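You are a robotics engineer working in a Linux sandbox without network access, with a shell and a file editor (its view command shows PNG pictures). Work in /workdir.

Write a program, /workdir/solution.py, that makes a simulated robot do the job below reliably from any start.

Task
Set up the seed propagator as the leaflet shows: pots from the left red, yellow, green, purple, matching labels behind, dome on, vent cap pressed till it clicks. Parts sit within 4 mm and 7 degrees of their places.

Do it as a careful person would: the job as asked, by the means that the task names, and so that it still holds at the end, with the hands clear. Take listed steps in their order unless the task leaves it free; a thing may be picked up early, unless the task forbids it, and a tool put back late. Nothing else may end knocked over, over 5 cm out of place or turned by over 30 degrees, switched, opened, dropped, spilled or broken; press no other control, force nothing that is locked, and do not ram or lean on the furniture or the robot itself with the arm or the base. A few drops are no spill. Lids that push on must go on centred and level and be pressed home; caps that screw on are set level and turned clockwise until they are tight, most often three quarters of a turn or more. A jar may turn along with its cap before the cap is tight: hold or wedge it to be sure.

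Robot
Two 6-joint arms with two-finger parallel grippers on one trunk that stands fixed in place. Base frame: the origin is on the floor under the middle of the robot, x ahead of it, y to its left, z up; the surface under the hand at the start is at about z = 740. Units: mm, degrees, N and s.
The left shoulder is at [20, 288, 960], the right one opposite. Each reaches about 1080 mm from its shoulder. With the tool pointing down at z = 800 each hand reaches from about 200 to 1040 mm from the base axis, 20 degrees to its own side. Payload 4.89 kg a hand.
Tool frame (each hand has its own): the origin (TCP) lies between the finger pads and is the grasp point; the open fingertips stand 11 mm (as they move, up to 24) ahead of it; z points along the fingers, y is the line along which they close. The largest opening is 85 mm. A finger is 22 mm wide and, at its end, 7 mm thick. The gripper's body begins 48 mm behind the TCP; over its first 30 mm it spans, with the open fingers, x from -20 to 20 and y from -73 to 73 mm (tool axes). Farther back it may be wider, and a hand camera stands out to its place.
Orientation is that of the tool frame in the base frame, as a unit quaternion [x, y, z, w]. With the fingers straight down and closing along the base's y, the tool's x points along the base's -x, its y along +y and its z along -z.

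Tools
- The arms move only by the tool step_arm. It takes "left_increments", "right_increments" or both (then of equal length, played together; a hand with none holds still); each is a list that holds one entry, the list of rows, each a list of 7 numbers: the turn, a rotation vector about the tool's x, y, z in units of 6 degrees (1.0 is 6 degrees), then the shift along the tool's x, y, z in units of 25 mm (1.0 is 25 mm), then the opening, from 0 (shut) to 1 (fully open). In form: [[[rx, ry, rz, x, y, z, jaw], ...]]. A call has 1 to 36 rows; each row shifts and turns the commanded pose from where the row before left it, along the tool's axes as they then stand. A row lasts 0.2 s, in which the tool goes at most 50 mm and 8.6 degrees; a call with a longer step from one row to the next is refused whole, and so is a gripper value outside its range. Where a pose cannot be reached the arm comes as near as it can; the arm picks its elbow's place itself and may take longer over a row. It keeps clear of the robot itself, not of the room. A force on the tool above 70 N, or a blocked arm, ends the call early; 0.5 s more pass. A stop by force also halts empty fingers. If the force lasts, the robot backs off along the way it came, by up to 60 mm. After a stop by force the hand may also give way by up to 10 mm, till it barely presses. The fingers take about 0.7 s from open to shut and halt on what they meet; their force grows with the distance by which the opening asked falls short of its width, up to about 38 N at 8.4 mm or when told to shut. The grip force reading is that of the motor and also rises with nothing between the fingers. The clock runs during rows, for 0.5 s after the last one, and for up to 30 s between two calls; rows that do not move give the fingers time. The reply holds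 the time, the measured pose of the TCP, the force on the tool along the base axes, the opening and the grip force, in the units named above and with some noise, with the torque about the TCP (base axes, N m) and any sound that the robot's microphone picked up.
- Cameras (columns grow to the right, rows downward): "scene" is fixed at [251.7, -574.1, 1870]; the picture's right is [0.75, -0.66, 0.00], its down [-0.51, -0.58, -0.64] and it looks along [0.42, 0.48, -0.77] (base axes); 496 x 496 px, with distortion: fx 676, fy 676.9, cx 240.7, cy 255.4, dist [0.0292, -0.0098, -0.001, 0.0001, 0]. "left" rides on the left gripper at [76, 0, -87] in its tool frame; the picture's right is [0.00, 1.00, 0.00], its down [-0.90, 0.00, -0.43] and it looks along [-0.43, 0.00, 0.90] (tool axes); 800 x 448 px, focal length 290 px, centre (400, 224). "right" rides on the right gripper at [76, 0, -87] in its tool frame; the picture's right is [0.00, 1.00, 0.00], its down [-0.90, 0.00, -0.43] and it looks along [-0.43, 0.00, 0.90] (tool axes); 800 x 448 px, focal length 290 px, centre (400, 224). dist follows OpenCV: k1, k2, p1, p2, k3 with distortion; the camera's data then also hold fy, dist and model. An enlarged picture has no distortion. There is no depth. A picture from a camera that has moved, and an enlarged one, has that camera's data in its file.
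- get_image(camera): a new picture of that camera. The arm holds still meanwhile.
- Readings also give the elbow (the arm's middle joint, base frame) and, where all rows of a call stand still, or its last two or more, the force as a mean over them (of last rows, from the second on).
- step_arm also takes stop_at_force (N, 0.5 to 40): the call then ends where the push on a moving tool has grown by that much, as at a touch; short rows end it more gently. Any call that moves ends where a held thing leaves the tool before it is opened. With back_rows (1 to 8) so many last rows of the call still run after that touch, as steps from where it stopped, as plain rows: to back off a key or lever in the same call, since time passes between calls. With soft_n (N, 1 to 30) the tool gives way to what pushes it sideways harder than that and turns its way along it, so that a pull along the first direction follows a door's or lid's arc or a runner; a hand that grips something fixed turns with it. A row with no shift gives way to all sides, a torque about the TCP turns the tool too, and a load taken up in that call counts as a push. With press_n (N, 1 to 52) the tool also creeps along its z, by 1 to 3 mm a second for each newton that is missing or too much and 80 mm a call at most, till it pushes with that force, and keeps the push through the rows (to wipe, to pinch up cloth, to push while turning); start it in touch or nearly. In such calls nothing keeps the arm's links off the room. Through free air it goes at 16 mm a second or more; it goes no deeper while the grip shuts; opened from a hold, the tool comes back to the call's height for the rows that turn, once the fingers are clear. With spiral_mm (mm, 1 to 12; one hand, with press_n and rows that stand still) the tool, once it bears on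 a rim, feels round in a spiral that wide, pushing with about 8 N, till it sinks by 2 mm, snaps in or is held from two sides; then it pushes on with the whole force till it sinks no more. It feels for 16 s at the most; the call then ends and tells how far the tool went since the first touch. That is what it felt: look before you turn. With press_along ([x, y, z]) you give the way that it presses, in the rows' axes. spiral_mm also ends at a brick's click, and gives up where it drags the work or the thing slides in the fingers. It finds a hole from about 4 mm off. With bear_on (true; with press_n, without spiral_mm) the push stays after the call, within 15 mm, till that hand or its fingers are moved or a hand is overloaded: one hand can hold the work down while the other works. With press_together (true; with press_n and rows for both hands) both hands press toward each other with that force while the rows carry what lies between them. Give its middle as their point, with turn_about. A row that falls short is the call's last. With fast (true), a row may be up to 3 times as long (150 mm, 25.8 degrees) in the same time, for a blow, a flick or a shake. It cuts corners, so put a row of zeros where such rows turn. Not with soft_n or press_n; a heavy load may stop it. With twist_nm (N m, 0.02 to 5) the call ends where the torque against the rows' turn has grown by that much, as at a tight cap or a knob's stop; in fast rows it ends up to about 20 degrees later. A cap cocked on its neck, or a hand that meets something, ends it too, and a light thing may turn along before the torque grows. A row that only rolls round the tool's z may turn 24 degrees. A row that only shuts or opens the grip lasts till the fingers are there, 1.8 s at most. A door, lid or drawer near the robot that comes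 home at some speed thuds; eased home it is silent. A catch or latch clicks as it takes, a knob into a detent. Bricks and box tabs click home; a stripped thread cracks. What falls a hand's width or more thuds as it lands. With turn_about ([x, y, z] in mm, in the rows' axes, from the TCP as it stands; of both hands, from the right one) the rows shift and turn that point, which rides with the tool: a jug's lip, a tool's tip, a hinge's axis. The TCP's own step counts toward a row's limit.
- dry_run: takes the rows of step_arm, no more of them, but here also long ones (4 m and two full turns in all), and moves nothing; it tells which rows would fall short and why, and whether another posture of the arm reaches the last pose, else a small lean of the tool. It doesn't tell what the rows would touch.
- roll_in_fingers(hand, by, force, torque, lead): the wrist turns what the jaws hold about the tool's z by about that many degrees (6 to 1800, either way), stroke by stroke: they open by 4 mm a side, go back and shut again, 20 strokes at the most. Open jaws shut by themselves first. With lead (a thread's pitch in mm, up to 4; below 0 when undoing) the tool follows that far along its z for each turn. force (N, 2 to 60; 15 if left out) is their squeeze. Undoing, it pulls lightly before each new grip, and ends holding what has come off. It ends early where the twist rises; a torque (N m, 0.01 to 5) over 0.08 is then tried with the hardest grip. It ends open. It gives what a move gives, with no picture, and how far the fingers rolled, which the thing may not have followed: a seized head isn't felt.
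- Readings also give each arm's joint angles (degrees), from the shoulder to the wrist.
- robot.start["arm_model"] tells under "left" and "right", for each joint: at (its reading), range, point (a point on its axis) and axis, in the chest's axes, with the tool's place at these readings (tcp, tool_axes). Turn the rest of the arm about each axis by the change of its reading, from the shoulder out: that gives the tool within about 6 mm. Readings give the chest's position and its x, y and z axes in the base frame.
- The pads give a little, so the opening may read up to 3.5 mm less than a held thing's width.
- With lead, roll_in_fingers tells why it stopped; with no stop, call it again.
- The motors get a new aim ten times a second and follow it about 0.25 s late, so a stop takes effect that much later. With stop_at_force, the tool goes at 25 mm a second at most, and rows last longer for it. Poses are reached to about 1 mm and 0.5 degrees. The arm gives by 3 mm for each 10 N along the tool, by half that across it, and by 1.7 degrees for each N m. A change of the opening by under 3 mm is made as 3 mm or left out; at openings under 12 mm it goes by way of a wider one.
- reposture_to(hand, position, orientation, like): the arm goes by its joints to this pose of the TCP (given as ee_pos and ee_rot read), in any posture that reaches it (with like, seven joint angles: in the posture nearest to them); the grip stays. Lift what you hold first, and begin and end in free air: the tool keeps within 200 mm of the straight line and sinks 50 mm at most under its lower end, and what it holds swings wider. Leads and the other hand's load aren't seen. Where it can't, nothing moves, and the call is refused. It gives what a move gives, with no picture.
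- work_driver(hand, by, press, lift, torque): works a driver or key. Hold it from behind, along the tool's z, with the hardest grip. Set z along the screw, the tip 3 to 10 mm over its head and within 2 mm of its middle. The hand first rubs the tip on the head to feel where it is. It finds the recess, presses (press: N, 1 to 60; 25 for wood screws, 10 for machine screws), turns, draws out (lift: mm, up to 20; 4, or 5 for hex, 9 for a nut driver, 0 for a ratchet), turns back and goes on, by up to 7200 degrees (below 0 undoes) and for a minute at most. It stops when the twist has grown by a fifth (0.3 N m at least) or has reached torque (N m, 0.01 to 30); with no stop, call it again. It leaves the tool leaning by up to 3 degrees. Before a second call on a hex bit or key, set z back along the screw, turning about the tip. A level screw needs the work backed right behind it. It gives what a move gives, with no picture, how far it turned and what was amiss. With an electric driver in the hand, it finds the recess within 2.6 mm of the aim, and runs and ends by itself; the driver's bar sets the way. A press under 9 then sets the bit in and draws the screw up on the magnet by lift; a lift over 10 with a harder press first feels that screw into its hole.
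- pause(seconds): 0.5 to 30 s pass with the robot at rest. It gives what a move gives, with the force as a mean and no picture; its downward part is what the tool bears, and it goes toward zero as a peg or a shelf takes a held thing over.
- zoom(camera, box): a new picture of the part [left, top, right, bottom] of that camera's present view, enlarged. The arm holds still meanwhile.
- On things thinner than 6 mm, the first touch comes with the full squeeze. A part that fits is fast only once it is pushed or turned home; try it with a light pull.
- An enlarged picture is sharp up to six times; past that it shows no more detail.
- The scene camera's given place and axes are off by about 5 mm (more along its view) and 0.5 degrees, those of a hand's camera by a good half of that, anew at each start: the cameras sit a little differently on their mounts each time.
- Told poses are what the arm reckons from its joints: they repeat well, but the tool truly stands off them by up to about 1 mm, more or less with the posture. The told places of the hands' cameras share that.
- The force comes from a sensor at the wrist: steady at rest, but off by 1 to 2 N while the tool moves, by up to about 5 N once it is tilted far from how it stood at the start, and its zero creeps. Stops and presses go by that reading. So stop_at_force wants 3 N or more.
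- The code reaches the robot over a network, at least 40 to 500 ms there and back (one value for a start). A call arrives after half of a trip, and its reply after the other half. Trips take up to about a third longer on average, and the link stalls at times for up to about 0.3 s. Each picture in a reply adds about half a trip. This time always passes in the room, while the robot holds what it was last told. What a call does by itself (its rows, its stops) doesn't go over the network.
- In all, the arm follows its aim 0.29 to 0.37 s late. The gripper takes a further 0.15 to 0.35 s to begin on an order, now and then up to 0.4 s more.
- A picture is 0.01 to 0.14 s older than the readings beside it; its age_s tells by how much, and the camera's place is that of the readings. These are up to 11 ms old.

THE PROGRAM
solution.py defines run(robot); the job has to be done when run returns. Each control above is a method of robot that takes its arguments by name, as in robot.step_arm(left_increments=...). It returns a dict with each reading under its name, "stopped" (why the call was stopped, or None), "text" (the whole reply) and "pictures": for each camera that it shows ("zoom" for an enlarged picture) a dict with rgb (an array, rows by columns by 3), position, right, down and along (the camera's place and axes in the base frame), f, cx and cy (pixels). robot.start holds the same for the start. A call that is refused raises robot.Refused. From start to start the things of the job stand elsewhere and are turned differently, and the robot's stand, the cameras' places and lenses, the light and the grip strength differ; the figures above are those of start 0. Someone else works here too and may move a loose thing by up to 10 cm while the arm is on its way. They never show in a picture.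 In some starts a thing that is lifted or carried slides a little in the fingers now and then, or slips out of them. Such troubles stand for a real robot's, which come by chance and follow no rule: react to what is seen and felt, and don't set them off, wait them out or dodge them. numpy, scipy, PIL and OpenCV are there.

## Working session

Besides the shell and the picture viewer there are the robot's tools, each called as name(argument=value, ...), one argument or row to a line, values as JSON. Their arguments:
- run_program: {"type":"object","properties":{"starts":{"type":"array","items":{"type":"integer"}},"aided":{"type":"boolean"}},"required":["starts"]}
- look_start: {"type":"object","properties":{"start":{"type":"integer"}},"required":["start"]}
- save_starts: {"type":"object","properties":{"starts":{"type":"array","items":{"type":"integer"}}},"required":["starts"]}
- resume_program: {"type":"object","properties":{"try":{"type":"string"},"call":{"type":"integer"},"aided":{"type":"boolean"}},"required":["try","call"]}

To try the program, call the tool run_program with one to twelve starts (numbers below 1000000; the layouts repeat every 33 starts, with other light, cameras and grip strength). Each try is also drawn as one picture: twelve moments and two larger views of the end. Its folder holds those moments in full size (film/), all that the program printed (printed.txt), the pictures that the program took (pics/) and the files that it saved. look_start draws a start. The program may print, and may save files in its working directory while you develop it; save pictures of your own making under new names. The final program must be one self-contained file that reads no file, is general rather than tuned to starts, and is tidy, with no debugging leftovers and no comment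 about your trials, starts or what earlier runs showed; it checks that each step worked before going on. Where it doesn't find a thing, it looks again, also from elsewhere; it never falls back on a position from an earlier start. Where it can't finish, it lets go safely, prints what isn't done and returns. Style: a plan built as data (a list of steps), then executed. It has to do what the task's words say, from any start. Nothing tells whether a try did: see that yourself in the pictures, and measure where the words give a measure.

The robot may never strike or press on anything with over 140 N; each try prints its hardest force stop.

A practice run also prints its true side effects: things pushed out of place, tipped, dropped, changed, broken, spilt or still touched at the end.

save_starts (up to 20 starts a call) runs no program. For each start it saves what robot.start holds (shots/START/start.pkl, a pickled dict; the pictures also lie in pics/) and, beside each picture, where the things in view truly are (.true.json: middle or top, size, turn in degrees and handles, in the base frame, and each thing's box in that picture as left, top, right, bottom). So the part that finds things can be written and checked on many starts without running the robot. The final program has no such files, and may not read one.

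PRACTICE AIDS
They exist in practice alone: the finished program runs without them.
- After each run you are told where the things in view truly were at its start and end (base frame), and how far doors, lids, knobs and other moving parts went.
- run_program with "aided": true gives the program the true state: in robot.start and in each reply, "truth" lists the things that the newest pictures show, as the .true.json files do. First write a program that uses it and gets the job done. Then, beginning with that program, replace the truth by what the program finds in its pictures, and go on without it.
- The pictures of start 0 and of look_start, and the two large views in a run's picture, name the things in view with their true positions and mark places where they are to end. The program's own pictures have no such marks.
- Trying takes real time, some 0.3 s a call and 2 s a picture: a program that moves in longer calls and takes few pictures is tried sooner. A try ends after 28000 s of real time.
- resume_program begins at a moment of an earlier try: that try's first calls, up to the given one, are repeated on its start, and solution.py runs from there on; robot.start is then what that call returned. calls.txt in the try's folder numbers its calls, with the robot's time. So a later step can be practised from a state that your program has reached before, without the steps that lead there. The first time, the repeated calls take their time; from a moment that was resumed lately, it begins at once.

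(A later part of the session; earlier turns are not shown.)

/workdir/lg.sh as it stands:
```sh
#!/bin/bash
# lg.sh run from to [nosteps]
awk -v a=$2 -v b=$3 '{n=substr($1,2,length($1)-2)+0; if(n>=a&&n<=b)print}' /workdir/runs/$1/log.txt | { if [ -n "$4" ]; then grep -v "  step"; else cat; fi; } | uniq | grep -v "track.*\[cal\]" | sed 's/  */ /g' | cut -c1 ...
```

run_program(
  starts=[34,36,41,42,45,40],
  aided=true,
)

```text
start 34: the program ran to its end; ended at 2388 s after 955 calls; force stops 0; side effects: none; picture: runs/021_start34/film.png
truly, at the start (base frame, mm): stoneware trough middle [802.0, 90.0, 766.0], turned -90.0 degrees; pot plate middle [817.0, 326.0, 769.0], turned 0.0 degrees; clear dome middle [817.0, 454.0, 798.0], turned 0.0 degrees; red seedling pot middle [791.0, -212.0, 778.0], turned -88.0 degrees; tomato label middle [852.0, -123.0, 773.0], turned -88.0 degrees; yellow seedling pot middle [700.0, -129.0, 778.0], turned -88.0 degrees; pepper label middle [898.0, -207.0, 773.0], turned -88.0 degrees; green seedling pot middle [787.0, -126.0, 778.0], turned -88.0 degrees; basil label middle [856.0, -209.0, 773.0], turned -88.0 degrees; purple seedling pot middle [704.0, -215.0, 778.0], turned -88.0 degrees; eggplant label middle [894.0, -121.0, 773.0], turned -88.0 degrees; vent cap middle [942.0, -162.0, 760.0], turned -88.0 degrees; seedling board middle [814.0, -168.0, 753.0], turned -88.0 degrees; yellow t-shirt middle [987.0, -385.0, 746.0], its own corners (two of the hem, then the upper outer ends) [[821.0, -509.0, 742.0], [1153.0, -509.0, 742.0], [1055.0, -406.0, 745.0], [918.0, -401.0, 745.0]], the middle of its top edge [987.0, -485.0, 746.0], 51% lying open; dome board middle [817.0, 390.0, 746.0],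 turned -90.0 degrees
truly, at the end (base frame, mm): stoneware trough middle [802.0, 90.0, 766.0], turned -90.0 degrees; pot plate middle [802.0, 89.0, 795.0], turned -90.0 degrees; clear dome middle [817.0, 454.0, 798.0], turned 0.0 degrees; red seedling pot middle [794.0, 200.0, 775.0], turned -58.0 degrees; tomato label middle [834.0, 200.0, 800.0], turned -89.0 degrees; yellow seedling pot middle [793.0, 135.0, 775.0], turned -97.0 degrees; pepper label middle [820.0, 133.0, 802.0], turned -91.0 degrees; green seedling pot middle [793.0, 44.0, 775.0], turned -154.0 degrees; basil label middle [835.0, -200.0, 762.0], turned -90.0 degrees; purple seedling pot middle [792.0, -22.0, 775.0], turned -48.0 degrees; eggplant label middle [833.0, -22.0, 800.0], turned -92.0 degrees; vent cap middle [940.0, -167.0, 760.0], turned -88.0 degrees; dome board middle [817.0, 390.0, 746.0], turned -90.0 degrees
victims {'cap', 'red label', 'plate', 'green pot', 'green label'}
[55] Trying to set the plate into the trough: EXP dropped the plate.
[134] Trying to set the green pot in: EXP dropped the green pot.
[190] Trying to stick the red label in: EXP dropped the red label.
[262] Trying to stick the yellow label in: the yellow label sits 4 mm and 10 degrees off its place.
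[354] Trying to stick the yellow label in: the yellow label is nowhere to be seen.
[446] Trying to stick the yellow label in: the yellow label is nowhere to be seen.
[453] Trying to stick the green label in: the green label isn't between the fingers.
[461] Trying to stick the green label in: the green label isn't between the fingers.
[474] Trying to stick the green label in: EXP dropped the green label.
[586] Trying to stick the yellow label in: the yellow label is nowhere to be seen.
[678] Trying to stick the yellow label in: the yellow label is nowhere to be seen.
[770] Trying to stick the yellow label in: the yellow label is nowhere to be seen.
[862] Trying to stick the yellow label in: the yellow label is nowhere to be seen.
[954] Trying to stick the yellow label in: the yellow label is nowhere to be seen.
[955] Not done: stick the yellow label in; stick the green label in; look the pots and labels over; put the dome on; set the vent cap on; press the vent cap home; take the hands away
calls 955 cpu 851

start 36: the program ran to its end; ended at 953 s after 378 calls; force stops 0; side effects: none; picture: runs/021_start36/film.png
truly, at the start (base frame, mm): stoneware trough middle [802.0, 140.0, 766.0], turned -90.0 degrees; pot plate middle [817.0, 376.0, 769.0], turned 0.0 degrees; clear dome middle [826.0, 498.0, 798.0], turned -178.0 degrees; red seedling pot middle [792.0, -163.0, 778.0], turned -90.0 degrees; tomato label middle [857.0, -77.0, 773.0], turned -90.0 degrees; yellow seedling pot middle [705.0, -77.0, 778.0], turned -90.0 degrees; pepper label middle [899.0, -163.0, 773.0], turned -90.0 degrees; green seedling pot middle [792.0, -77.0, 778.0], turned -90.0 degrees; basil label middle [857.0, -163.0, 773.0], turned -90.0 degrees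; purple seedling pot middle [681.0, -150.0, 778.0], turned -99.0 degrees; eggplant label middle [899.0, -77.0, 773.0], turned -90.0 degrees; vent cap middle [945.0, -120.0, 760.0], turned -90.0 degrees; seedling board middle [817.0, -120.0, 753.0], turned -90.0 degrees; dome board middle [817.0, 440.0, 746.0], turned -90.0 degrees
truly, at the end (base frame, mm): stoneware trough middle [802.0, 140.0, 766.0], turned -90.0 degrees; pot plate middle [802.0, 139.0, 795.0], turned -90.0 degrees; clear dome middle [826.0, 498.0, 798.0], turned -178.0 degrees; red seedling pot middle [792.0, 250.0, 775.0], turned -60.0 degrees; tomato label middle [833.0, 250.0, 800.0], turned -90.0 degrees; yellow seedling pot middle [792.0, 184.0, 775.0], turned -110.0 degrees; pepper label middle [833.0, 184.0, 800.0], turned -91.0 degrees; green seedling pot middle [792.0, 95.0, 775.0], turned -44.0 degrees; basil label middle [840.0, -212.0, 741.0], turned 126.0 degrees; purple seedling pot middle [792.0, 28.0, 775.0], turned -59.0 degrees; eggplant label middle [833.0, 28.0, 800.0], turned -91.0 degrees; vent cap middle [944.0, -116.0, 760.0], turned -90.0 degrees
victims {'cap', 'red label', 'green label', 'green pot', 'dome'}
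[115] Trying to set the green pot in: EXP dropped the green pot.
[173] Trying to stick the red label in: EXP dropped the red label.
[224] Trying to stick the red label in: the jaws shut to 32 mm on the red label.
[225] Trying to stick the red label in: the right arm was stopped: stopped in row 4 (right hand): the held thing left the tool; the commanded pose is now the measured one.
[256] Trying to stick the green label in: EXP dropped the green label.
[290] Trying to stick the green label in: the fingers met something on their way to the green label.
[298] Trying to stick the green label in: the fingers met something on their way to the green label.
[355] Trying to stick the green label in: the fingers met something on their way to the green label.
[360] Trying to stick the green label in: the fingers met something on their way to the green label.
[365] Trying to stick the green label in: the fingers met something on their way to the green label.
[371] Trying to stick the green label in: the fingers met something on their way to the green label.
[376] Trying to stick the green label in: the fingers met something on their way to the green label.
[378] Not done: stick the green label in; look the pots and labels over; put the dome on; set the vent cap on; press the vent cap home; take the hands away
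calls 378 cpu 205

start 41: the program ran to its end; ended at 977 s after 433 calls; force stops 0; side effects: none; picture: runs/021_start41/film.png
truly, at the start (base frame, mm): stoneware trough middle [802.0, 140.0, 766.0], turned -90.0 degrees; pot plate middle [805.0, 388.0, 769.0], turned -1.0 degrees; clear dome middle [822.0, 544.0, 798.0], turned 3.0 degrees; red seedling pot middle [780.0, -171.0, 778.0], turned -171.0 degrees; tomato label middle [852.0, -67.0, 773.0], turned -88.0 degrees; yellow seedling pot middle [700.0, -72.0, 778.0], turned -88.0 degrees; pepper label middle [897.0, -152.0, 773.0], turned -88.0 degrees; green seedling pot middle [777.0, -74.0, 778.0], turned 129.0 degrees; basil label middle [855.0, -153.0, 773.0], turned -88.0 degrees; purple seedling pot middle [703.0, -158.0, 778.0], turned -88.0 degrees; eggplant label middle [894.0, -66.0, 773.0], turned -88.0 degrees; vent cap middle [941.0, -107.0, 760.0], turned -88.0 degrees; seedling board middle [813.0, -111.0, 753.0], turned -88.0 degrees
truly, at the end (base frame, mm): stoneware trough middle [802.0, 140.0, 766.0], turned -90.0 degrees; pot plate middle [803.0, 141.0, 795.0], turned -90.0 degrees; clear dome middle [804.0, 141.0, 828.0], turned -90.0 degrees; red seedling pot middle [793.0, 252.0, 775.0], turned -143.0 degrees; tomato label middle [834.0, 252.0, 800.0], turned -90.0 degrees; yellow seedling pot middle [793.0, 186.0, 775.0], turned -98.0 degrees; pepper label middle [834.0, 186.0, 800.0], turned -90.0 degrees; green seedling pot middle [793.0, 96.0, 775.0], turned -161.0 degrees; basil label middle [834.0, 96.0, 800.0], turned -90.0 degrees; purple seedling pot middle [793.0, 30.0, 775.0], turned -48.0 degrees; eggplant label middle [834.0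, 30.0, 800.0], turned -92.0 degrees; vent cap middle [804.0, 141.0, 876.0], turned -15.0 degrees; laundry lamp switch middle [590.0, 766.0, 1101.0], turned to 12.0 degrees (shut -12.0, open 12.0)
truly, parts that move: laundry lamp switch turns from -12 (shut) to 12 (open) degrees: 12 at the start, 12 to 12 on the way, 12 at the end
victims {'plate', 'cap', 'purple label', 'green label', 'red pot'}
[47] Trying to set the plate into the trough: EXP dropped the plate.
[102] Trying to set the red pot in: EXP dropped the red pot.
[243] Trying to stick the green label in: EXP dropped the green label.
[297] Trying to stick the purple label in: EXP dropped the purple label.
[315] Trying to stick the purple label in: the purple label had to be laid aside for a new grasp.
[390] Trying to set the vent cap on: EXP dropped the cap.
calls 433 cpu 186

start 42: the program ran to its end; ended at 2487 s after 952 calls; force stops 0; side effects: none; picture: runs/021_start42/film.png
truly, at the start (base frame, mm): stoneware trough middle [802.0, 140.0, 766.0], turned -90.0 degrees; pot plate middle [817.0, 376.0, 769.0], turned 0.0 degrees; clear dome middle [836.0, 531.0, 798.0], turned -162.0 degrees; red seedling pot middle [792.0, -163.0, 778.0], turned -90.0 degrees; tomato label middle [857.0, -77.0, 773.0], turned -90.0 degrees; yellow seedling pot middle [705.0, -77.0, 778.0], turned -90.0 degrees; pepper label middle [899.0, -163.0, 773.0], turned -90.0 degrees; green seedling pot middle [792.0, -77.0, 778.0], turned -90.0 degrees; basil label middle [857.0, -163.0, 773.0], turned -90.0 degrees; purple seedling pot middle [705.0, -163.0, 778.0], turned -90.0 degrees; eggplant label middle [899.0, -77.0, 773.0], turned -90.0 degrees; vent cap middle [945.0, -120.0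, 760.0], turned -90.0 degrees; seedling board middle [817.0, -120.0, 753.0], turned -90.0 degrees
truly, at the end (base frame, mm): stoneware trough middle [802.0, 140.0, 766.0], turned -90.0 degrees; pot plate middle [802.0, 140.0, 795.0], turned -90.0 degrees; clear dome middle [836.0, 531.0, 798.0], turned -162.0 degrees; red seedling pot middle [793.0, 251.0, 775.0], turned -60.0 degrees; tomato label middle [834.0, 251.0, 800.0], turned -89.0 degrees; yellow seedling pot middle [793.0, 184.0, 775.0], turned -147.0 degrees; pepper label middle [601.0, -115.0, 741.0], turned -1.0 degrees; green seedling pot middle [792.0, 95.0, 775.0], turned -25.0 degrees; basil label middle [833.0, 95.0, 800.0], turned 90.0 degrees; purple seedling pot middle [792.0, 29.0, 775.0], turned -110.0 degrees; eggplant label middle [833.0, 29.0, 800.0], turned -90.0 degrees; vent cap middle [945.0, -121.0, 760.0], turned -90.0 degrees
victims {'cap', 'green label', 'yellow label', 'plate', 'yellow pot'}
[49] Trying to set the plate into the trough: EXP dropped the plate.
[125] Trying to set the yellow pot in: EXP dropped the yellow pot.
[237] Trying to stick the yellow label in: EXP dropped the yellow label.
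[256] Trying to stick the yellow label in: the yellow label had to be laid aside for a new grasp.
[362] Trying to stick the yellow label in: the yellow label doesn't stay put.
[376] Trying to stick the green label in: EXP dropped the green label.
[387] Trying to stick the green label in: the green label isn't between the fingers.
[551] Trying to stick the yellow label in: the yellow label doesn't stay put.
[651] Trying to stick the yellow label in: the yellow label doesn't stay put.
[751] Trying to stick the yellow label in: the yellow label doesn't stay put.
[851] Trying to stick the yellow label in: the yellow label doesn't stay put.
[951] Trying to stick the yellow label in: the yellow label doesn't stay put.
[952] Not done: stick the yellow label in; look the pots and labels over; put the dome on; set the vent cap on; press the vent cap home; take the hands away
calls 952 cpu 899

start 45: the program ran to its end; ended at 926 s after 481 calls; force stops 0; side effects: none; picture: runs/021_start45/film.png
truly, at the start (base frame, mm): stoneware trough middle [802.0, 140.0, 766.0], turned -90.0 degrees; pot plate middle [817.0, 376.0, 769.0], turned 0.0 degrees; clear dome middle [817.0, 504.0, 798.0], turned 0.0 degrees; red seedling pot middle [792.0, -163.0, 778.0], turned -90.0 degrees; tomato label middle [857.0, -77.0, 773.0], turned -90.0 degrees; yellow seedling pot middle [705.0, -77.0, 778.0], turned -90.0 degrees; pepper label middle [899.0, -163.0, 773.0], turned -90.0 degrees; green seedling pot middle [805.0, -70.0, 778.0], turned 29.0 degrees; basil label middle [857.0, -163.0, 773.0], turned -90.0 degrees; purple seedling pot middle [681.0, -154.0, 778.0], turned 60.0 degrees; eggplant label middle [899.0, -77.0, 773.0], turned -90.0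 degrees; vent cap middle [945.0, -120.0, 760.0], turned -90.0 degrees; seedling board middle [817.0, -120.0, 753.0], turned -90.0 degrees; dome board middle [817.0, 440.0, 746.0], turned -90.0 degrees; yellow t-shirt middle [987.0, -335.0, 746.0], its own corners (two of the hem, then the upper outer ends) [[821.0, -459.0, 742.0], [1153.0, -459.0, 742.0], [1055.0, -356.0, 745.0], [918.0, -351.0, 745.0]], the middle of its top edge [987.0, -435.0, 746.0], 51% lying open
truly, at the end (base frame, mm): stoneware trough middle [802.0, 140.0, 766.0], turned -90.0 degrees; pot plate middle [801.0, 140.0, 795.0], turned -90.0 degrees; clear dome middle [817.0, 504.0, 798.0], turned 0.0 degrees; red seedling pot middle [791.0, 251.0, 775.0], turned -60.0 degrees; tomato label middle [852.0, -37.0, 770.0], turned 90.0 degrees; yellow seedling pot middle [791.0, 185.0, 775.0], turned -100.0 degrees; pepper label middle [832.0, 185.0, 800.0], turned -89.0 degrees; green seedling pot middle [790.0, 95.0, 775.0], turned 167.0 degrees; basil label middle [601.0, -119.0, 761.0], turned -136.0 degrees; purple seedling pot middle [792.0, 29.0, 775.0], turned 100.0 degrees; eggplant label middle [899.0, -77.0, 773.0], turned -90.0 degrees; vent cap middle [945.0, -120.0, 760.0], turned -90.0 degrees
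victims {'', 'red label', 'cap', 'green pot', 'yellow label'}
[106] Trying to set the green pot in: EXP dropped the green pot.
[178] Trying to stick the red label in: EXP dropped the red label.
[185] Trying to stick the red label in: neither hand can take the red label to its place.
[185] Trying to stick the red label in: neither hand can take the red label to its place.
[197] Trying to stick the yellow label in: EXP dropped the yellow label.
[293] Trying to stick the green label in: the green label can't be lined up.
[319] Trying to stick the green label in: the green label can't be lined up.
[345] Trying to stick the green label in: the green label can't be lined up.
[371] Trying to stick the green label in: the green label can't be lined up.
[397] Trying to stick the green label in: the green label can't be lined up.
[423] Trying to stick the green label in: the green label can't be lined up.
[449] Trying to stick the green label in: the green label can't be lined up.
[475] Trying to stick the green label in: the green label can't be lined up.
[481] Not done: stick the green label in; stick the purple label in; stick the red label in; look the pots and labels over; put the dome on; set the vent cap on; press the vent cap home; take the hands away
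calls 481 cpu 200

start 40: the program ran to its end; ended at 943 s after 443 calls; force stops 0; side effects: none; picture: runs/021_start40/film.png
truly, at the start (base frame, mm): stoneware trough middle [852.0, 40.0, 766.0], turned -90.0 degrees; pot plate middle [867.0, 276.0, 769.0], turned 0.0 degrees; clear dome middle [867.0, 404.0, 798.0], turned 0.0 degrees; red seedling pot middle [842.0, -263.0, 778.0], turned -90.0 degrees; tomato label middle [907.0, -177.0, 773.0], turned -90.0 degrees; yellow seedling pot middle [755.0, -177.0, 778.0], turned -90.0 degrees; pepper label middle [949.0, -263.0, 773.0], turned -90.0 degrees; green seedling pot middle [830.0, -186.0, 778.0], turned 162.0 degrees; basil label middle [907.0, -263.0, 773.0], turned -90.0 degrees; purple seedling pot middle [755.0, -263.0, 778.0], turned -90.0 degrees; eggplant label middle [949.0, -177.0, 773.0], turned -90.0 degrees; vent cap middle [995.0, -220.0, 760.0], turned -90.0 degrees; dome board middle [867.0, 340.0, 746.0], turned -90.0 degrees; seedling board middle [867.0, -220.0, 753.0], turned -90.0 degrees
truly, at the end (base frame, mm): stoneware trough middle [852.0, 40.0, 766.0], turned -90.0 degrees; pot plate middle [853.0, 41.0, 795.0], turned -90.0 degrees; clear dome middle [852.0, 41.0, 828.0], turned -90.0 degrees; red seedling pot middle [843.0, 152.0, 775.0], turned -50.0 degrees; tomato label middle [883.0, 152.0, 800.0], turned -89.0 degrees; yellow seedling pot middle [843.0, 86.0, 775.0], turned -103.0 degrees; pepper label middle [883.0, 86.0, 800.0], turned 90.0 degrees; green seedling pot middle [843.0, -4.0, 775.0], turned -170.0 degrees; basil label middle [884.0, -4.0, 800.0], turned -89.0 degrees; purple seedling pot middle [843.0, -70.0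, 775.0], turned -40.0 degrees; eggplant label middle [884.0, -70.0, 800.0], turned -91.0 degrees; vent cap middle [852.0, 41.0, 876.0], turned 99.0 degrees
victims {'dome', 'yellow label', 'yellow pot', 'cap', 'purple label'}
[102] Trying to set the yellow pot in: EXP dropped the yellow pot.
[197] Trying to stick the yellow label in: EXP dropped the yellow label.
[216] Trying to stick the yellow label in: the yellow label had to be laid aside for a new grasp.
[294] Trying to stick the purple label in: EXP dropped the purple label.
[349] Trying to put the dome on: EXP dropped the dome.
[389] Trying to set the vent cap on: EXP dropped the cap.
calls 443 cpu 200
```

```bash
cd /workdir; ./lg.sh 021_start34 236 270 | grep -v "search .*label\|propagator" | cut -c1-160
```

```text
[236] track plate OK h0.21 s0.78 c1.00 m0.75 [803.5 89.5 778. ] -89.5 t0.0 ERR [ 2.5 -0.5 0. ] 0.5 tilt 0.0/0
[236] track red label OK h1.00 s0.96 c0.99 m0.74 [833.8 200.7 778.9] 91.6 t0.2 ERR [ 1.9 -0.4 0.4] -0.4 tilt 0.2/0
[236] track red label OK h0.96 s0.98 c0.99 m0.74 [833.9 200.6 778.7] 91.6 t0.3 ERR [ 2. -0.4 0.2] -0.4 tilt 0.3/0
[236] PRINT seat red label [-110.9 31.2 0.8] 1.1 False
[236] route yellow label 11 [-0. -4. 45.] right w 38 slant 20 rel 20 yaw 2 turn 0 0s
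[237] step left 13 [450.5, 349.7, 1001.3] F [-0.2, -0.8, -0.9] w 85.3 t 493.6 
[238] step right 14 [895.4, -204.3, 837.2] F [-0.5, -0.3, -0.5] w 50.0 t 497.3 
[239] track yellow label OK h0.88 s0.76 c0.85 m0.62 [ 899.8 -208.4 747.6] -87.9 t0.3 ERR [ 4.7 2.6 -3.9] 0.1 tilt 0.3/4
[239] route yellow label 11 [-0. -4. 45.] right w 38 slant 20 rel 20 yaw 2 turn 0 0s
[240] step right 1 [895.0, -209.3, 835.5] F [0.4, 0.0, 0.1] w 50.0 t 498.7 
[241] track yellow label OK h0.88 s0.82 c0.84 m0.65 [ 900.2 -210.6 747.6] -87.7 t0.3 ERR [ 5.1 0.3 -3.9] 0.3 tilt 0.3/4
[242] step right 1 [896.7, -211.2, 821.2] F [0.2, -0.1, -0.1] w 50.0 t 500.1 
[243] step right 10 {'stop_at_force': 6.0} [896.3, -210.5, 793.2] F [0.5, 0.1, 0.3] w 50.0 t 502.8 
[244] track yellow label OK h0.88 s0.81 c0.91 m0.67 [ 901.6 -210.7 748.6] -87.9 t0.2 ERR [ 6.6 0.3 -2.9] 0.1 tilt 0.2/4
[245] step right 1 [896.3, -210.6, 793.2] F [0.5, 0.3, 0.1] w 38.4 t 504.8 
[246] step right 6 [896.3, -210.9, 811.2] F [0.3, 0.7, -0.9] w 38.4 t 506.8 
[247] step right 5 [896.2, -210.6, 843.0] F [0.3, -0.1, -0.8] w 38.4 t 509.0 
[248] step right 15 [828.5, 134.0, 864.5] F [0.6, 0.1, 0.0] w 38.0 t 512.8 
[249] track yellow label OK h0.74 s0.77 c0.98 m0.50 [833.5 134.3 820.3] -89.2 t0.5 ERR [ 5.7 1.3 -3.2] 0.8 tilt 0.5/4
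[249] track yellow label OK h0.72 s0.65 c0.98 m0.66 [832.2 134.2 821.5] -89.2 t2.2 ERR [ 5. 1.4 -2.1] 0.8 tilt 2.2/4
[250] track plate OK h0.33 s0.98 c1.00 m0.84 [800.4 91.8 780.2] -89.8 t0.0 ERR [-0.6 1.8 2.2] 0.2 tilt 0.0/0
[251] step right 5 [826.2, 137.3, 846.8] F [0.2, 0.5, 0.2] w 38.0 t 515.9 
[252] track yellow label OK h0.74 s0.84 c0.97 m0.70 [829.2 137.3 804.1] -89.2 t3.0 ERR [ 5.3 1.4 -1.5] 0.8 tilt 3.0/4
[252] track yellow label OK h0.72 s0.83 c0.97 m0.70 [829.2 137.2 804. ] -89.6 t3.2 ERR [ 5.4 1.4 -1.5] 0.4 tilt 3.2/4
[253] track plate OK h0.30 s0.92 c1.00 m0.80 [800.3 91.6 780.5] -89.8 t0.0 ERR [-0.7 1.6 2.5] 0.2 tilt 0.0/0
[254] step right 1 [826.0, 136.0, 845.3] F [0.7, 0.4, 0.1] w 38.0 t 518.1 
[255] track yellow label OK h0.72 s0.60 c0.96 m0.67 [832. 136.3 802.3] -90.0 t0.9 ERR [ 5.6 1.3 -2.2] 1.0 tilt 0.9/7
[255] track yellow label OK h0.72 s0.60 c0.96 m0.67 [831.9 136.3 802.4] -90.3 t0.8 ERR [ 5.6 1.4 -2.1] 0.7 tilt 0.8/7
[256] track plate OK h0.29 s0.93 c1.00 m0.81 [800.3 92. 780.3] -89.9 t0.0 ERR [-0.7 2. 2.3] 0.1 tilt 0.0/0
[257] step right 14 {'stop_at_force': 6.0} [825.3, 136.6, 835.0] F [0.9, 0.2, 1.1] w 38.0 t 521.9 stopped in row 9 (right hand): TOUCH 
[257] PRINT gap first yellow label 10.6
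[258] step right 15 {'stop_at_force': 13} [826.1, 137.1, 834.8] F [0.6, 0.4, 1.5] w 38.0 t 524.7 stopped in row 11 (right hand): TOUCH 
[258] PRINT gap second yellow label 10.4
[259] step right 10 {'press_n': 10, 'press_along': [0.3841855102120342, -0.013328950300201132, 0.9231597006081956], 'spiral_mm': 5} [823.4, 133.6, 822.7] F [0.3
[259] PRINT gap yellow label -1.7
[260] step right 1 [823.4, 133.6, 822.6] F [0.3, 0.4, -0.3] w 44.1 t 532.3 
[261] step right 8 [823.8, 133.0, 871.7] F [0.5, 0.3, -1.0] w 44.1 t 534.6 
[262] track plate OK h0.18 s1.00 c1.00 m0.77 [801.8 90.6 780.2] -90.0 t0.0 ERR [-1.2 1.6 2.2] -0.0 tilt 0.0/0
[262] track yellow label no h0.96 s0.60 c0.26 m0.16 [825.9 133.7 779.5] -90.1 t0.1 ERR [ 4.9 0.8 -1. ] 1.9 tilt 0.1/21
[262] track yellow label OK h0.96 s0.77 c0.46 m0.28 [832.9 134.6 780.1] -89.0 t9.8 ERR [ 8.3 1.2 -0.8] 3.0 tilt 9.8/21
[262] PRINT seat yellow label [-44. 31.1 -0.2] 9.8 True
[262] PRINT Trying to stick the yellow label in: the yellow label sits 4 mm and 10 degrees off its place.
[263] step right 17 [449.7, -349.1, 1001.3] F [0.5, 0.4, 0.2] w 85.3 t 540.0 
[264] step left 12 [836.4, 250.3, 937.2] F [-0.6, 0.8, -1.0] w 85.3 t 543.3 
[266] step left 7 [745.4, 133.9, 939.3] F [-0.7, 1.0, -0.5] w 85.3 t 545.7 
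[268] step left 7 [836.2, 17.1, 938.8] F [-0.6, 0.6, -0.8] w 85.3 t 548.2 
[269] track yellow label no h0.65 s0.21 c0.11 m0.08 [797.5 248.1 751.5] 178.7 t2.5 ERR [-24.4 114.7 -29. ] -89.3 tilt 2.5/21
[269] track yellow label no h0.62 s0.21 c0.28 m0.08 [811. 253.3 740. ] 2.0 t4.4 ERR [ -8.4 120.2 -40.6] -86.0 tilt 4.4/21
[269] search_fallen yellow label OK h1.00 s0.59 c0.47 m0.35 [810.2 133.1 835.5] 87.9 t158.8 ERR [-3.1 -0.5 13.4] -0.1 tilt 158.8/21
[270] step left 11 [799.5, 316.0, 1072.2] F [-0.4, -0.3, -1.7] w 85.3 t 558.2 
```

```bash
cd /workdir && ./lg.sh 021_start34 446 494 x | grep -v "search .*label\|propagator" | cut -c1-160; echo; ./lg.sh 021_start36 174 226 | grep -v "search .*label\|propagator\|track red label no" | cut -c1-160
```

```text
[446] track yellow label no h0.85 s0.39 c0.42 m0.18 [ 856.3 -287.5 741.1] 164.5 t9.3 ERR [ 37.2 -417.6 -39.6] 76.5 tilt 9.3/21
[446] search_fallen yellow label no h1.00 s0.50 c0.57 m0.41 [ 813.9 -323.1 753.4] 113.7 t121.6 ERR [ 6.8 -444.2 -59.8] 25.7 tilt 121.6/21
[446] PRINT Trying to stick the yellow label in: the yellow label is nowhere to be seen.
[446] route green label 3 [-0. -1. 44.] right w 38 slant 5 rel 5 yaw 2 turn 0 0s
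[448] track green label OK h1.00 s0.70 c0.98 m0.56 [ 852.5 -211.3 752.6] -88.2 t0.2 ERR [-0.6 1.7 1.1] -0.2 tilt 0.2/4
[448] route green label 3 [-0. -1. 44.] right w 38 slant 5 rel 5 yaw 2 turn 0 0s
[450] track green label OK h1.00 s0.71 c0.99 m0.56 [ 852.1 -211.3 752.8] -88.0 t0.3 ERR [-1. 1.8 1.3] 0.0 tilt 0.3/4
[453] track green label OK h0.96 s0.85 c1.00 m0.64 [ 856.1 -211.8 750.5] -88.0 t1.3 ERR [ 2.6 1.1 -1. ] 0.0 tilt 1.3/4
[453] PRINT Trying to stick the green label in: the green label isn't between the fingers.
[454] route green label 16 [-0. -6. 46.] right w 38 slant 31 rel 30 yaw 2 turn 0 0s
[456] track green label OK h0.89 s0.77 c1.00 m0.71 [ 861.6 -212.4 746.5] -87.9 t1.6 ERR [ 8. 0.6 -5.1] 0.1 tilt 1.6/4
[456] route green label 16 [-0. -6. 46.] right w 38 slant 32 rel 30 yaw 2 turn 0 0s
[458] track green label OK h0.88 s0.86 c1.00 m0.76 [ 861.7 -212.2 746.4] -88.0 t1.5 ERR [ 8.1 0.8 -5.1] 0.0 tilt 1.5/4
[461] track green label OK h1.00 s0.78 c0.95 m0.62 [ 858.5 -212.2 751.1] -88.0 t1.2 ERR [ 5.1 0.8 -0.4] -0.0 tilt 1.2/4
[461] PRINT Trying to stick the green label in: the green label isn't between the fingers.
[462] route green label 44 [-0. -1. 44.] right w 38 slant 6 rel 5 yaw 2 turn 0 0s
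[464] track green label OK h0.88 s0.82 c0.99 m0.64 [ 856.8 -212. 747.9] -87.7 t1.6 ERR [ 3.2 0.9 -3.6] 0.3 tilt 1.6/4
[467] track green label OK h0.96 s0.83 c1.00 m0.68 [ 856.6 -211.6 750.2] -87.7 t1.3 ERR [ 3.1 1.2 -1.3] 0.3 tilt 1.3/4
[474] PRINT Trying to stick the green label in: EXP dropped the green label.
[474] route purple label 1 [-0. -0. 43.] right w 38 slant 0 rel 0 yaw 2 turn 0 0s
[476] track purple label OK h1.00 s0.71 c0.76 m0.55 [ 890.9 -123.9 752.6] -88.0 t0.1 ERR [-1.1 1.1 1.1] 0.0 tilt 0.1/4
[476] route purple label 1 [-0. -0. 43.] right w 38 slant 0 rel 0 yaw 2 turn 0 0s
[478] track purple label OK h1.00 s0.76 c0.83 m0.57 [ 890.9 -123.8 753.1] -87.9 t0.2 ERR [-1.1 1.2 1.6] 0.1 tilt 0.2/4
[481] track purple label OK h1.00 s0.82 c0.92 m0.59 [ 891.4 -123.9 752.8] -87.9 t0.4 ERR [-0.7 1.2 1.3] 0.1 tilt 0.4/4
[486] track purple label OK h0.79 s0.88 c1.00 m0.63 [834.1 -20.5 822.5] -89.8 t0.5 ERR [-0.1 1.5 1. ] 1.2 tilt 0.5/2
[486] track purple label OK h0.78 s0.89 c1.00 m0.67 [833.6 -20.5 823.3] -89.9 t0.9 ERR [-0.7 1.5 1.8] 1.1 tilt 0.9/2
[487] track plate OK h0.27 s1.00 c1.00 m0.82 [802.1 90.6 780.5] -90.0 t0.0 ERR [-0.9 1.6 2.5] -0.0 tilt 0.0/0
[489] track purple label OK h0.78 s0.89 c1.00 m0.71 [833.8 -21. 802.4] -89.9 t0.2 ERR [-0.3 1.1 0.9] 1.1 tilt 0.2/2
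[489] track purple label OK h0.78 s0.91 c1.00 m0.70 [833.3 -21. 803.2] -90.1 t0.6 ERR [-0.9 1.1 1.7] 0.9 tilt 0.6/2
[490] track plate OK h0.25 s0.93 c1.00 m0.81 [802.2 90.4 780.3] -90.1 t0.0 ERR [-0.8 1.4 2.3] -0.1 tilt 0.0/0
[491] PRINT gap purple label -1.1
[494] track plate OK h0.20 s0.86 c1.00 m0.76 [801.8 90.6 780.5] -90.1 t0.0 ERR [-0.2 1.6 2.5] -0.1 tilt 0.0/0
[494] track purple label OK h1.00 s0.94 c0.98 m0.76 [832.5 -20.1 781.4] -91.9 t0.1 ERR [-0.5 1.9 2.9] 0.1 tilt 0.1/0
[494] track purple label OK h0.96 s0.94 c0.98 m0.77 [832.6 -20. 781.2] -91.8 t0.3 ERR [-0.4 1.9 2.7] 0.2 tilt 0.3/0
[494] PRINT seat purple label [110.6 30.9 0.9] 1.7 False

[174] step left 17 [451.0, 350.6, 1000.2] F [0.1, 0.1, -0.6] w 85.1 t 429.0 
[175] step right 15 [803.6, 23.6, 936.5] F [-0.1, 0.3, 0.3] w 85.1 t 433.1 
[177] step right 7 [771.9, -80.7, 938.9] F [0.9, 1.3, 0.1] w 85.1 t 436.3 
[179] step right 7 [862.8, -197.2, 938.1] F [0.8, 1.0, -0.5] w 85.1 t 439.5 
[180] track red label OK h1.00 s0.91 c1.00 m0.72 [899. -77.5 752.6] 90.2 t0.1 ERR [58.9 33.5 21.1] 71.2 tilt 0.1/90
[180] track red label OK h0.96 s0.92 c1.00 m0.72 [899. -77.5 752.6] 90.0 t0.0 ERR [59. 33.5 21.1] 71.0 tilt 0.0/90
[180] search_fallen red label OK h1.00 s0.89 c0.41 m0.37 [833.2 -91.7 754.9] 19.3 t93.0 ERR [ 0.3 -1. 0.8] 0.3 tilt 93.0/90
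[181] step right 10 [701.7, 40.6, 1065.5] F [0.4, -0.1, 0.2] w 85.1 t 449.6 
[183] step right 8 [685.0, -81.2, 1073.2] F [0.4, 0.8, 0.0] w 85.1 t 453.0 
[185] step right 9 [825.9, -259.7, 1072.7] F [0.2, 1.0, 0.5] w 85.1 t 456.6 
[186] track red label OK h1.00 s0.50 c0.41 m0.28 [838.5 -99.1 743.4] 16.2 t34.0 ERR [-1.8 -0.1 8.2] -2.8 tilt 34.0/90
[186] search_fallen red label OK h1.00 s0.85 c0.45 m0.43 [833.3 -91.6 753.9] -160.7 t92.4 ERR [ 0.4 -0.9 0. ] 0.3 tilt 92.4/90
[187] step right 9 [777.9, -23.8, 1047.2] F [1.0, 0.1, 0.5] w 85.1 t 467.6 
[189] step right 8 [761.9, -140.4, 1055.3] F [0.6, 1.4, -0.1] w 85.1 t 470.9 
[191] step right 7 [812.2, -275.3, 1053.9] F [-0.3, 0.0, -0.3] w 85.1 t 474.0 
[192] track red label OK h1.00 s0.90 c1.00 m0.69 [898.7 -77.6 752.5] 90.0 t0.3 ERR [58.7 33.4 21. ] 71.0 tilt 0.3/90
[192] search_fallen red label OK h1.00 s0.89 c0.67 m0.56 [833.2 -91.5 753.6] -161.1 t91.3 ERR [ 0.2 -0.8 0.2] -0.1 tilt 91.3/90
[193] step right 10 [765.2, 31.6, 1052.1] F [0.5, 0.4, 0.0] w 85.1 t 485.2 
[195] step right 8 [632.1, -140.2, 1054.8] F [0.5, 0.6, -0.1] w 85.1 t 488.5 
[197] step right 8 [765.4, -310.5, 1053.5] F [0.8, 0.6, 0.1] w 85.1 t 491.9 
[198] track red label OK h1.00 s0.81 c1.00 m0.69 [898.8 -77.1 752. ] 90.4 t0.5 ERR [58.8 33.7 20.5] 71.4 tilt 0.5/90
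[198] track red label OK h1.00 s0.82 c1.00 m0.70 [898.9 -77.4 751.9] 90.2 t0.0 ERR [58.9 33.6 20.4] 71.2 tilt 0.0/90
[198] search_fallen red label OK h1.00 s0.86 c0.67 m0.57 [833.1 -91.3 753.7] 19.1 t91.0 ERR [ 0.2 -0.6 0.3] 0.1 tilt 91.0/90
[199] step right 11 [450.3, -350.9, 1000.2] F [1.1, -0.1, 0.4] w 85.1 t 502.4 
[200] step left 12 [792.2, 165.4, 1054.3] F [-0.5, 0.3, -0.4] w 85.1 t 505.9 
[202] step left 8 [741.9, 30.4, 1054.6] F [-0.4, 0.6, -0.6] w 85.1 t 509.4 
[204] step left 8 [759.0, -85.7, 1048.7] F [-0.1, 0.6, 0.1] w 85.1 t 512.9 
[205] track red label OK h0.24 s0.71 c1.00 m0.38 [902.1 -82.4 740.6] 99.5 t0.5 ERR [62.1 28.4 9.1] 80.5 tilt 0.5/90
[205] search_fallen red label OK h1.00 s0.59 c0.44 m0.25 [821.5 -88.1 778.8] -153.3 t139.9 ERR [-9.6 12.3 9.4] 7.7 tilt 139.9/90
[206] step left 12 [793.2, 299.7, 1054.1] F [-0.3, -0.2, -0.6] w 85.1 t 525.6 
[208] step left 8 [661.2, 130.4, 1054.4] F [-0.1, 0.7, -0.1] w 85.1 t 529.1 
[210] step left 8 [712.6, -5.9, 1053.7] F [-0.4, 0.3, -0.2] w 85.1 t 532.6 
[211] track red label OK h0.94 s0.57 c0.52 m0.23 [830.9 -93.1 753.2] -165.9 t11.5 ERR [-8.3 22.1 21.2] -4.9 tilt 11.5/90
[211] track red label OK h0.96 s0.51 c0.44 m0.21 [ 835.4 -106.5 740.5] 20.8 t9.7 ERR [-6.1 7.8 8.7] 1.8 tilt 9.7/90
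[211] track red label OK h0.34 s0.98 c1.00 m0.86 [806.4 287.4 748.7] 0.1 t4.0 ERR [-33.3 399.9 17.1] -18.9 tilt 4.0/90
[211] search_fallen red label no h0.61 s0.48 c0.64 m0.44 [803.1 278.9 783.5] 157.7 t61.2 ERR [-29.7 372.5 40.8] -41.3 tilt 61.2/90
[212] step left 13 [448.8, 349.6, 999.5] F [0.3, -0.4, 0.2] w 85.1 t 544.2 
[213] step right 12 [772.3, -163.8, 1054.0] F [-0.3, 0.3, 0.2] w 85.1 t 547.8 
[215] step right 7 [721.9, -300.5, 1054.0] F [0.5, 0.9, -0.3] w 85.1 t 551.0 
[217] step right 16 [708.8, -274.6, 1053.9] F [0.9, 0.3, 0.2] w 85.1 t 556.0 
[218] track red label OK h0.61 s0.91 c1.00 m0.63 [898.6 -77.4 752.9] 90.7 t1.9 ERR [58.6 32.9 21.4] 71.7 tilt 1.9/90
[218] track red label OK h0.87 s0.50 c0.51 m0.32 [ 850.5 -127.5 740.4] 107.5 t2.8 ERR [ 10.1 -15.5 8.9] 88.5 tilt 2.8/90
[218] track red label OK h0.61 s0.92 c1.00 m0.63 [898.6 -77.3 752.9] 90.8 t2.1 ERR [58.6 33. 21.4] 71.8 tilt 2.1/90
[218] track red label OK h0.78 s0.56 c0.79 m0.32 [ 837.9 -120.1 741.1] 18.3 t11.8 ERR [-4.2 -5.3 9.1] -0.7 tilt 11.8/90
[218] search_fallen red label OK h0.79 s0.98 c1.00 m0.80 [832.6 -92. 755. ] -161.1 t90.5 ERR [-0.4 -1.4 1.8] -0.1 tilt 90.5/90
[218] route red label 45 [ 10. -21. 22.] right w 43 slant 6 rel 90 yaw 19 turn None 1s
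[219] step right 19 [830.9, -115.5, 799.7] F [0.7, -0.1, 0.2] w 52.5 t 571.3 
[220] track red label OK h1.00 s0.94 c0.92 m0.78 [833.2 -92. 754.3] -161.4 t91.2 ERR [ 0.1 -1.3 0.8] -0.4 tilt 91.2/90
[221] step right 1 [830.5, -116.0, 786.3] F [0.4, 0.2, 1.1] w 52.5 t 573.3 
[222] step right 11 {'stop_at_force': 6.0} [830.0, -115.8, 774.0] F [0.0, 1.4, 2.3] w 52.5 t 576.8 stopped in row 11 (right hand): TOUCH 
[223] track red label OK h1.00 s0.86 c0.92 m0.66 [833.2 -92.2 753.8] -161.0 t90.8 ERR [ 0.2 -0.6 0.5] 0.0 tilt 90.8/90
[224] MOVED tomato label [840.0, -112.0, 753.0] [839.0, -108.0, 756.0] yaw 19.0 19.0 tilt 84
[224] MOVED basil label [856.0, -163.0, 773.0] [855.0, -159.0, 773.0] yaw -90.0 -90.0 tilt 5
[224] MOVED eggplant label [899.0, -77.0, 773.0] [898.0, -73.0, 773.0] yaw -90.0 -90.0 tilt 0
[224] MOVED vent cap [945.0, -120.0, 760.0] [944.0, -116.0, 760.0] yaw -90.0 -90.0 tilt 0
[224] MOVED seedling board [817.0, -120.0, 753.0] [816.0, -116.0, 753.0] yaw -90.0 -90.0 tilt 0
[224] step right 1 [831.2, -116.6, 777.6] F [0.2, -1.0, 6.9] w 32.0 t 579.3 
[224] PRINT Trying to stick the red label in: the jaws shut to 32 mm on the red label.
[225] step right 9 [828.0, -117.3, 790.8] F [1.0, 1.2, 0.6] w 33.7 t 580.9 stopped in row 4 (right hand): the held thing left the tool; the commanded pose is no
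[225] PRINT Trying to stick the red label in: the right arm was stopped: stopped in row 4 (right hand): the held thing left the tool; the commanded pose is now 
[226] step right 9 [823.4, -120.4, 834.9] F [0.7, 0.2, 0.3] w 33.7 t 583.8 
[226] route yellow label 14 [-0. -5. 46.] right w 38 slant 25 rel 25 yaw 0 turn 0 0s
```

```bash
cd /workdir && ls && wc -l src/* && cat build.sh ed.py lg.sh
```

```text
ba.py
build.sh
ed.py
harness.py
lg.sh
lib0.py
m1.py
m2.py
m3.py
m4.py
m5.py
m6.py
meas.py
pics
runs
shots
solution.py
src
start0
stats.py
t_col.py
t_fall.py
t_held.py
t_plan.py
t_route.py
t_search.py
t_slide.py
t_track.py
t_wall.py
tmp
  109 src/dev.py
   30 src/exp.py
  165 src/p1_geometry.py
  185 src/p2_parts.py
  449 src/p3_vision.py
  187 src/p4_arm.py
  232 src/p5a_bench.py
  145 src/p5c_grasps.py
  338 src/p6_steps.py
   56 src/p7_plan.py
 1896 total
#!/bin/bash
cd /workdir
if [ "$1" = final ]; then cat src/p[1-7]*_*.py > solution.py; else cat src/p[1-7]*_*.py src/dev.py ${1:+src/$1.py} > solution.py; fi
python3 -c "import solution" && wc -l solution.py
def sub(f, *pairs):
    p='/workdir/src/'+f; s=open(p).read()
    for a,b in zip(pairs[::2],pairs[1::2]):
        assert s.count(a)==1,(f,s.count(a),a)
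        s=s.replace(a,b)
    open(p,'w').write(s)
def between(f,a,b,new):
    p='/workdir/src/'+f; s=open(p).read()
    i=s.index(a); j=s.index(b,i) if b else len(s)
    open(p,'w').write(s[:i]+new+s[j:])
#!/bin/bash
# lg.sh run from to [nosteps]
awk -v a=$2 -v b=$3 '{n=substr($1,2,length($1)-2)+0; if(n>=a&&n<=b)print}' /workdir/runs/$1/log.txt | { if [ -n "$4" ]; then grep -v "  step"; else cat; fi; } | uniq | grep -v "track.*\[cal\]" | sed 's/  */ /g' | cut -c1-190
```

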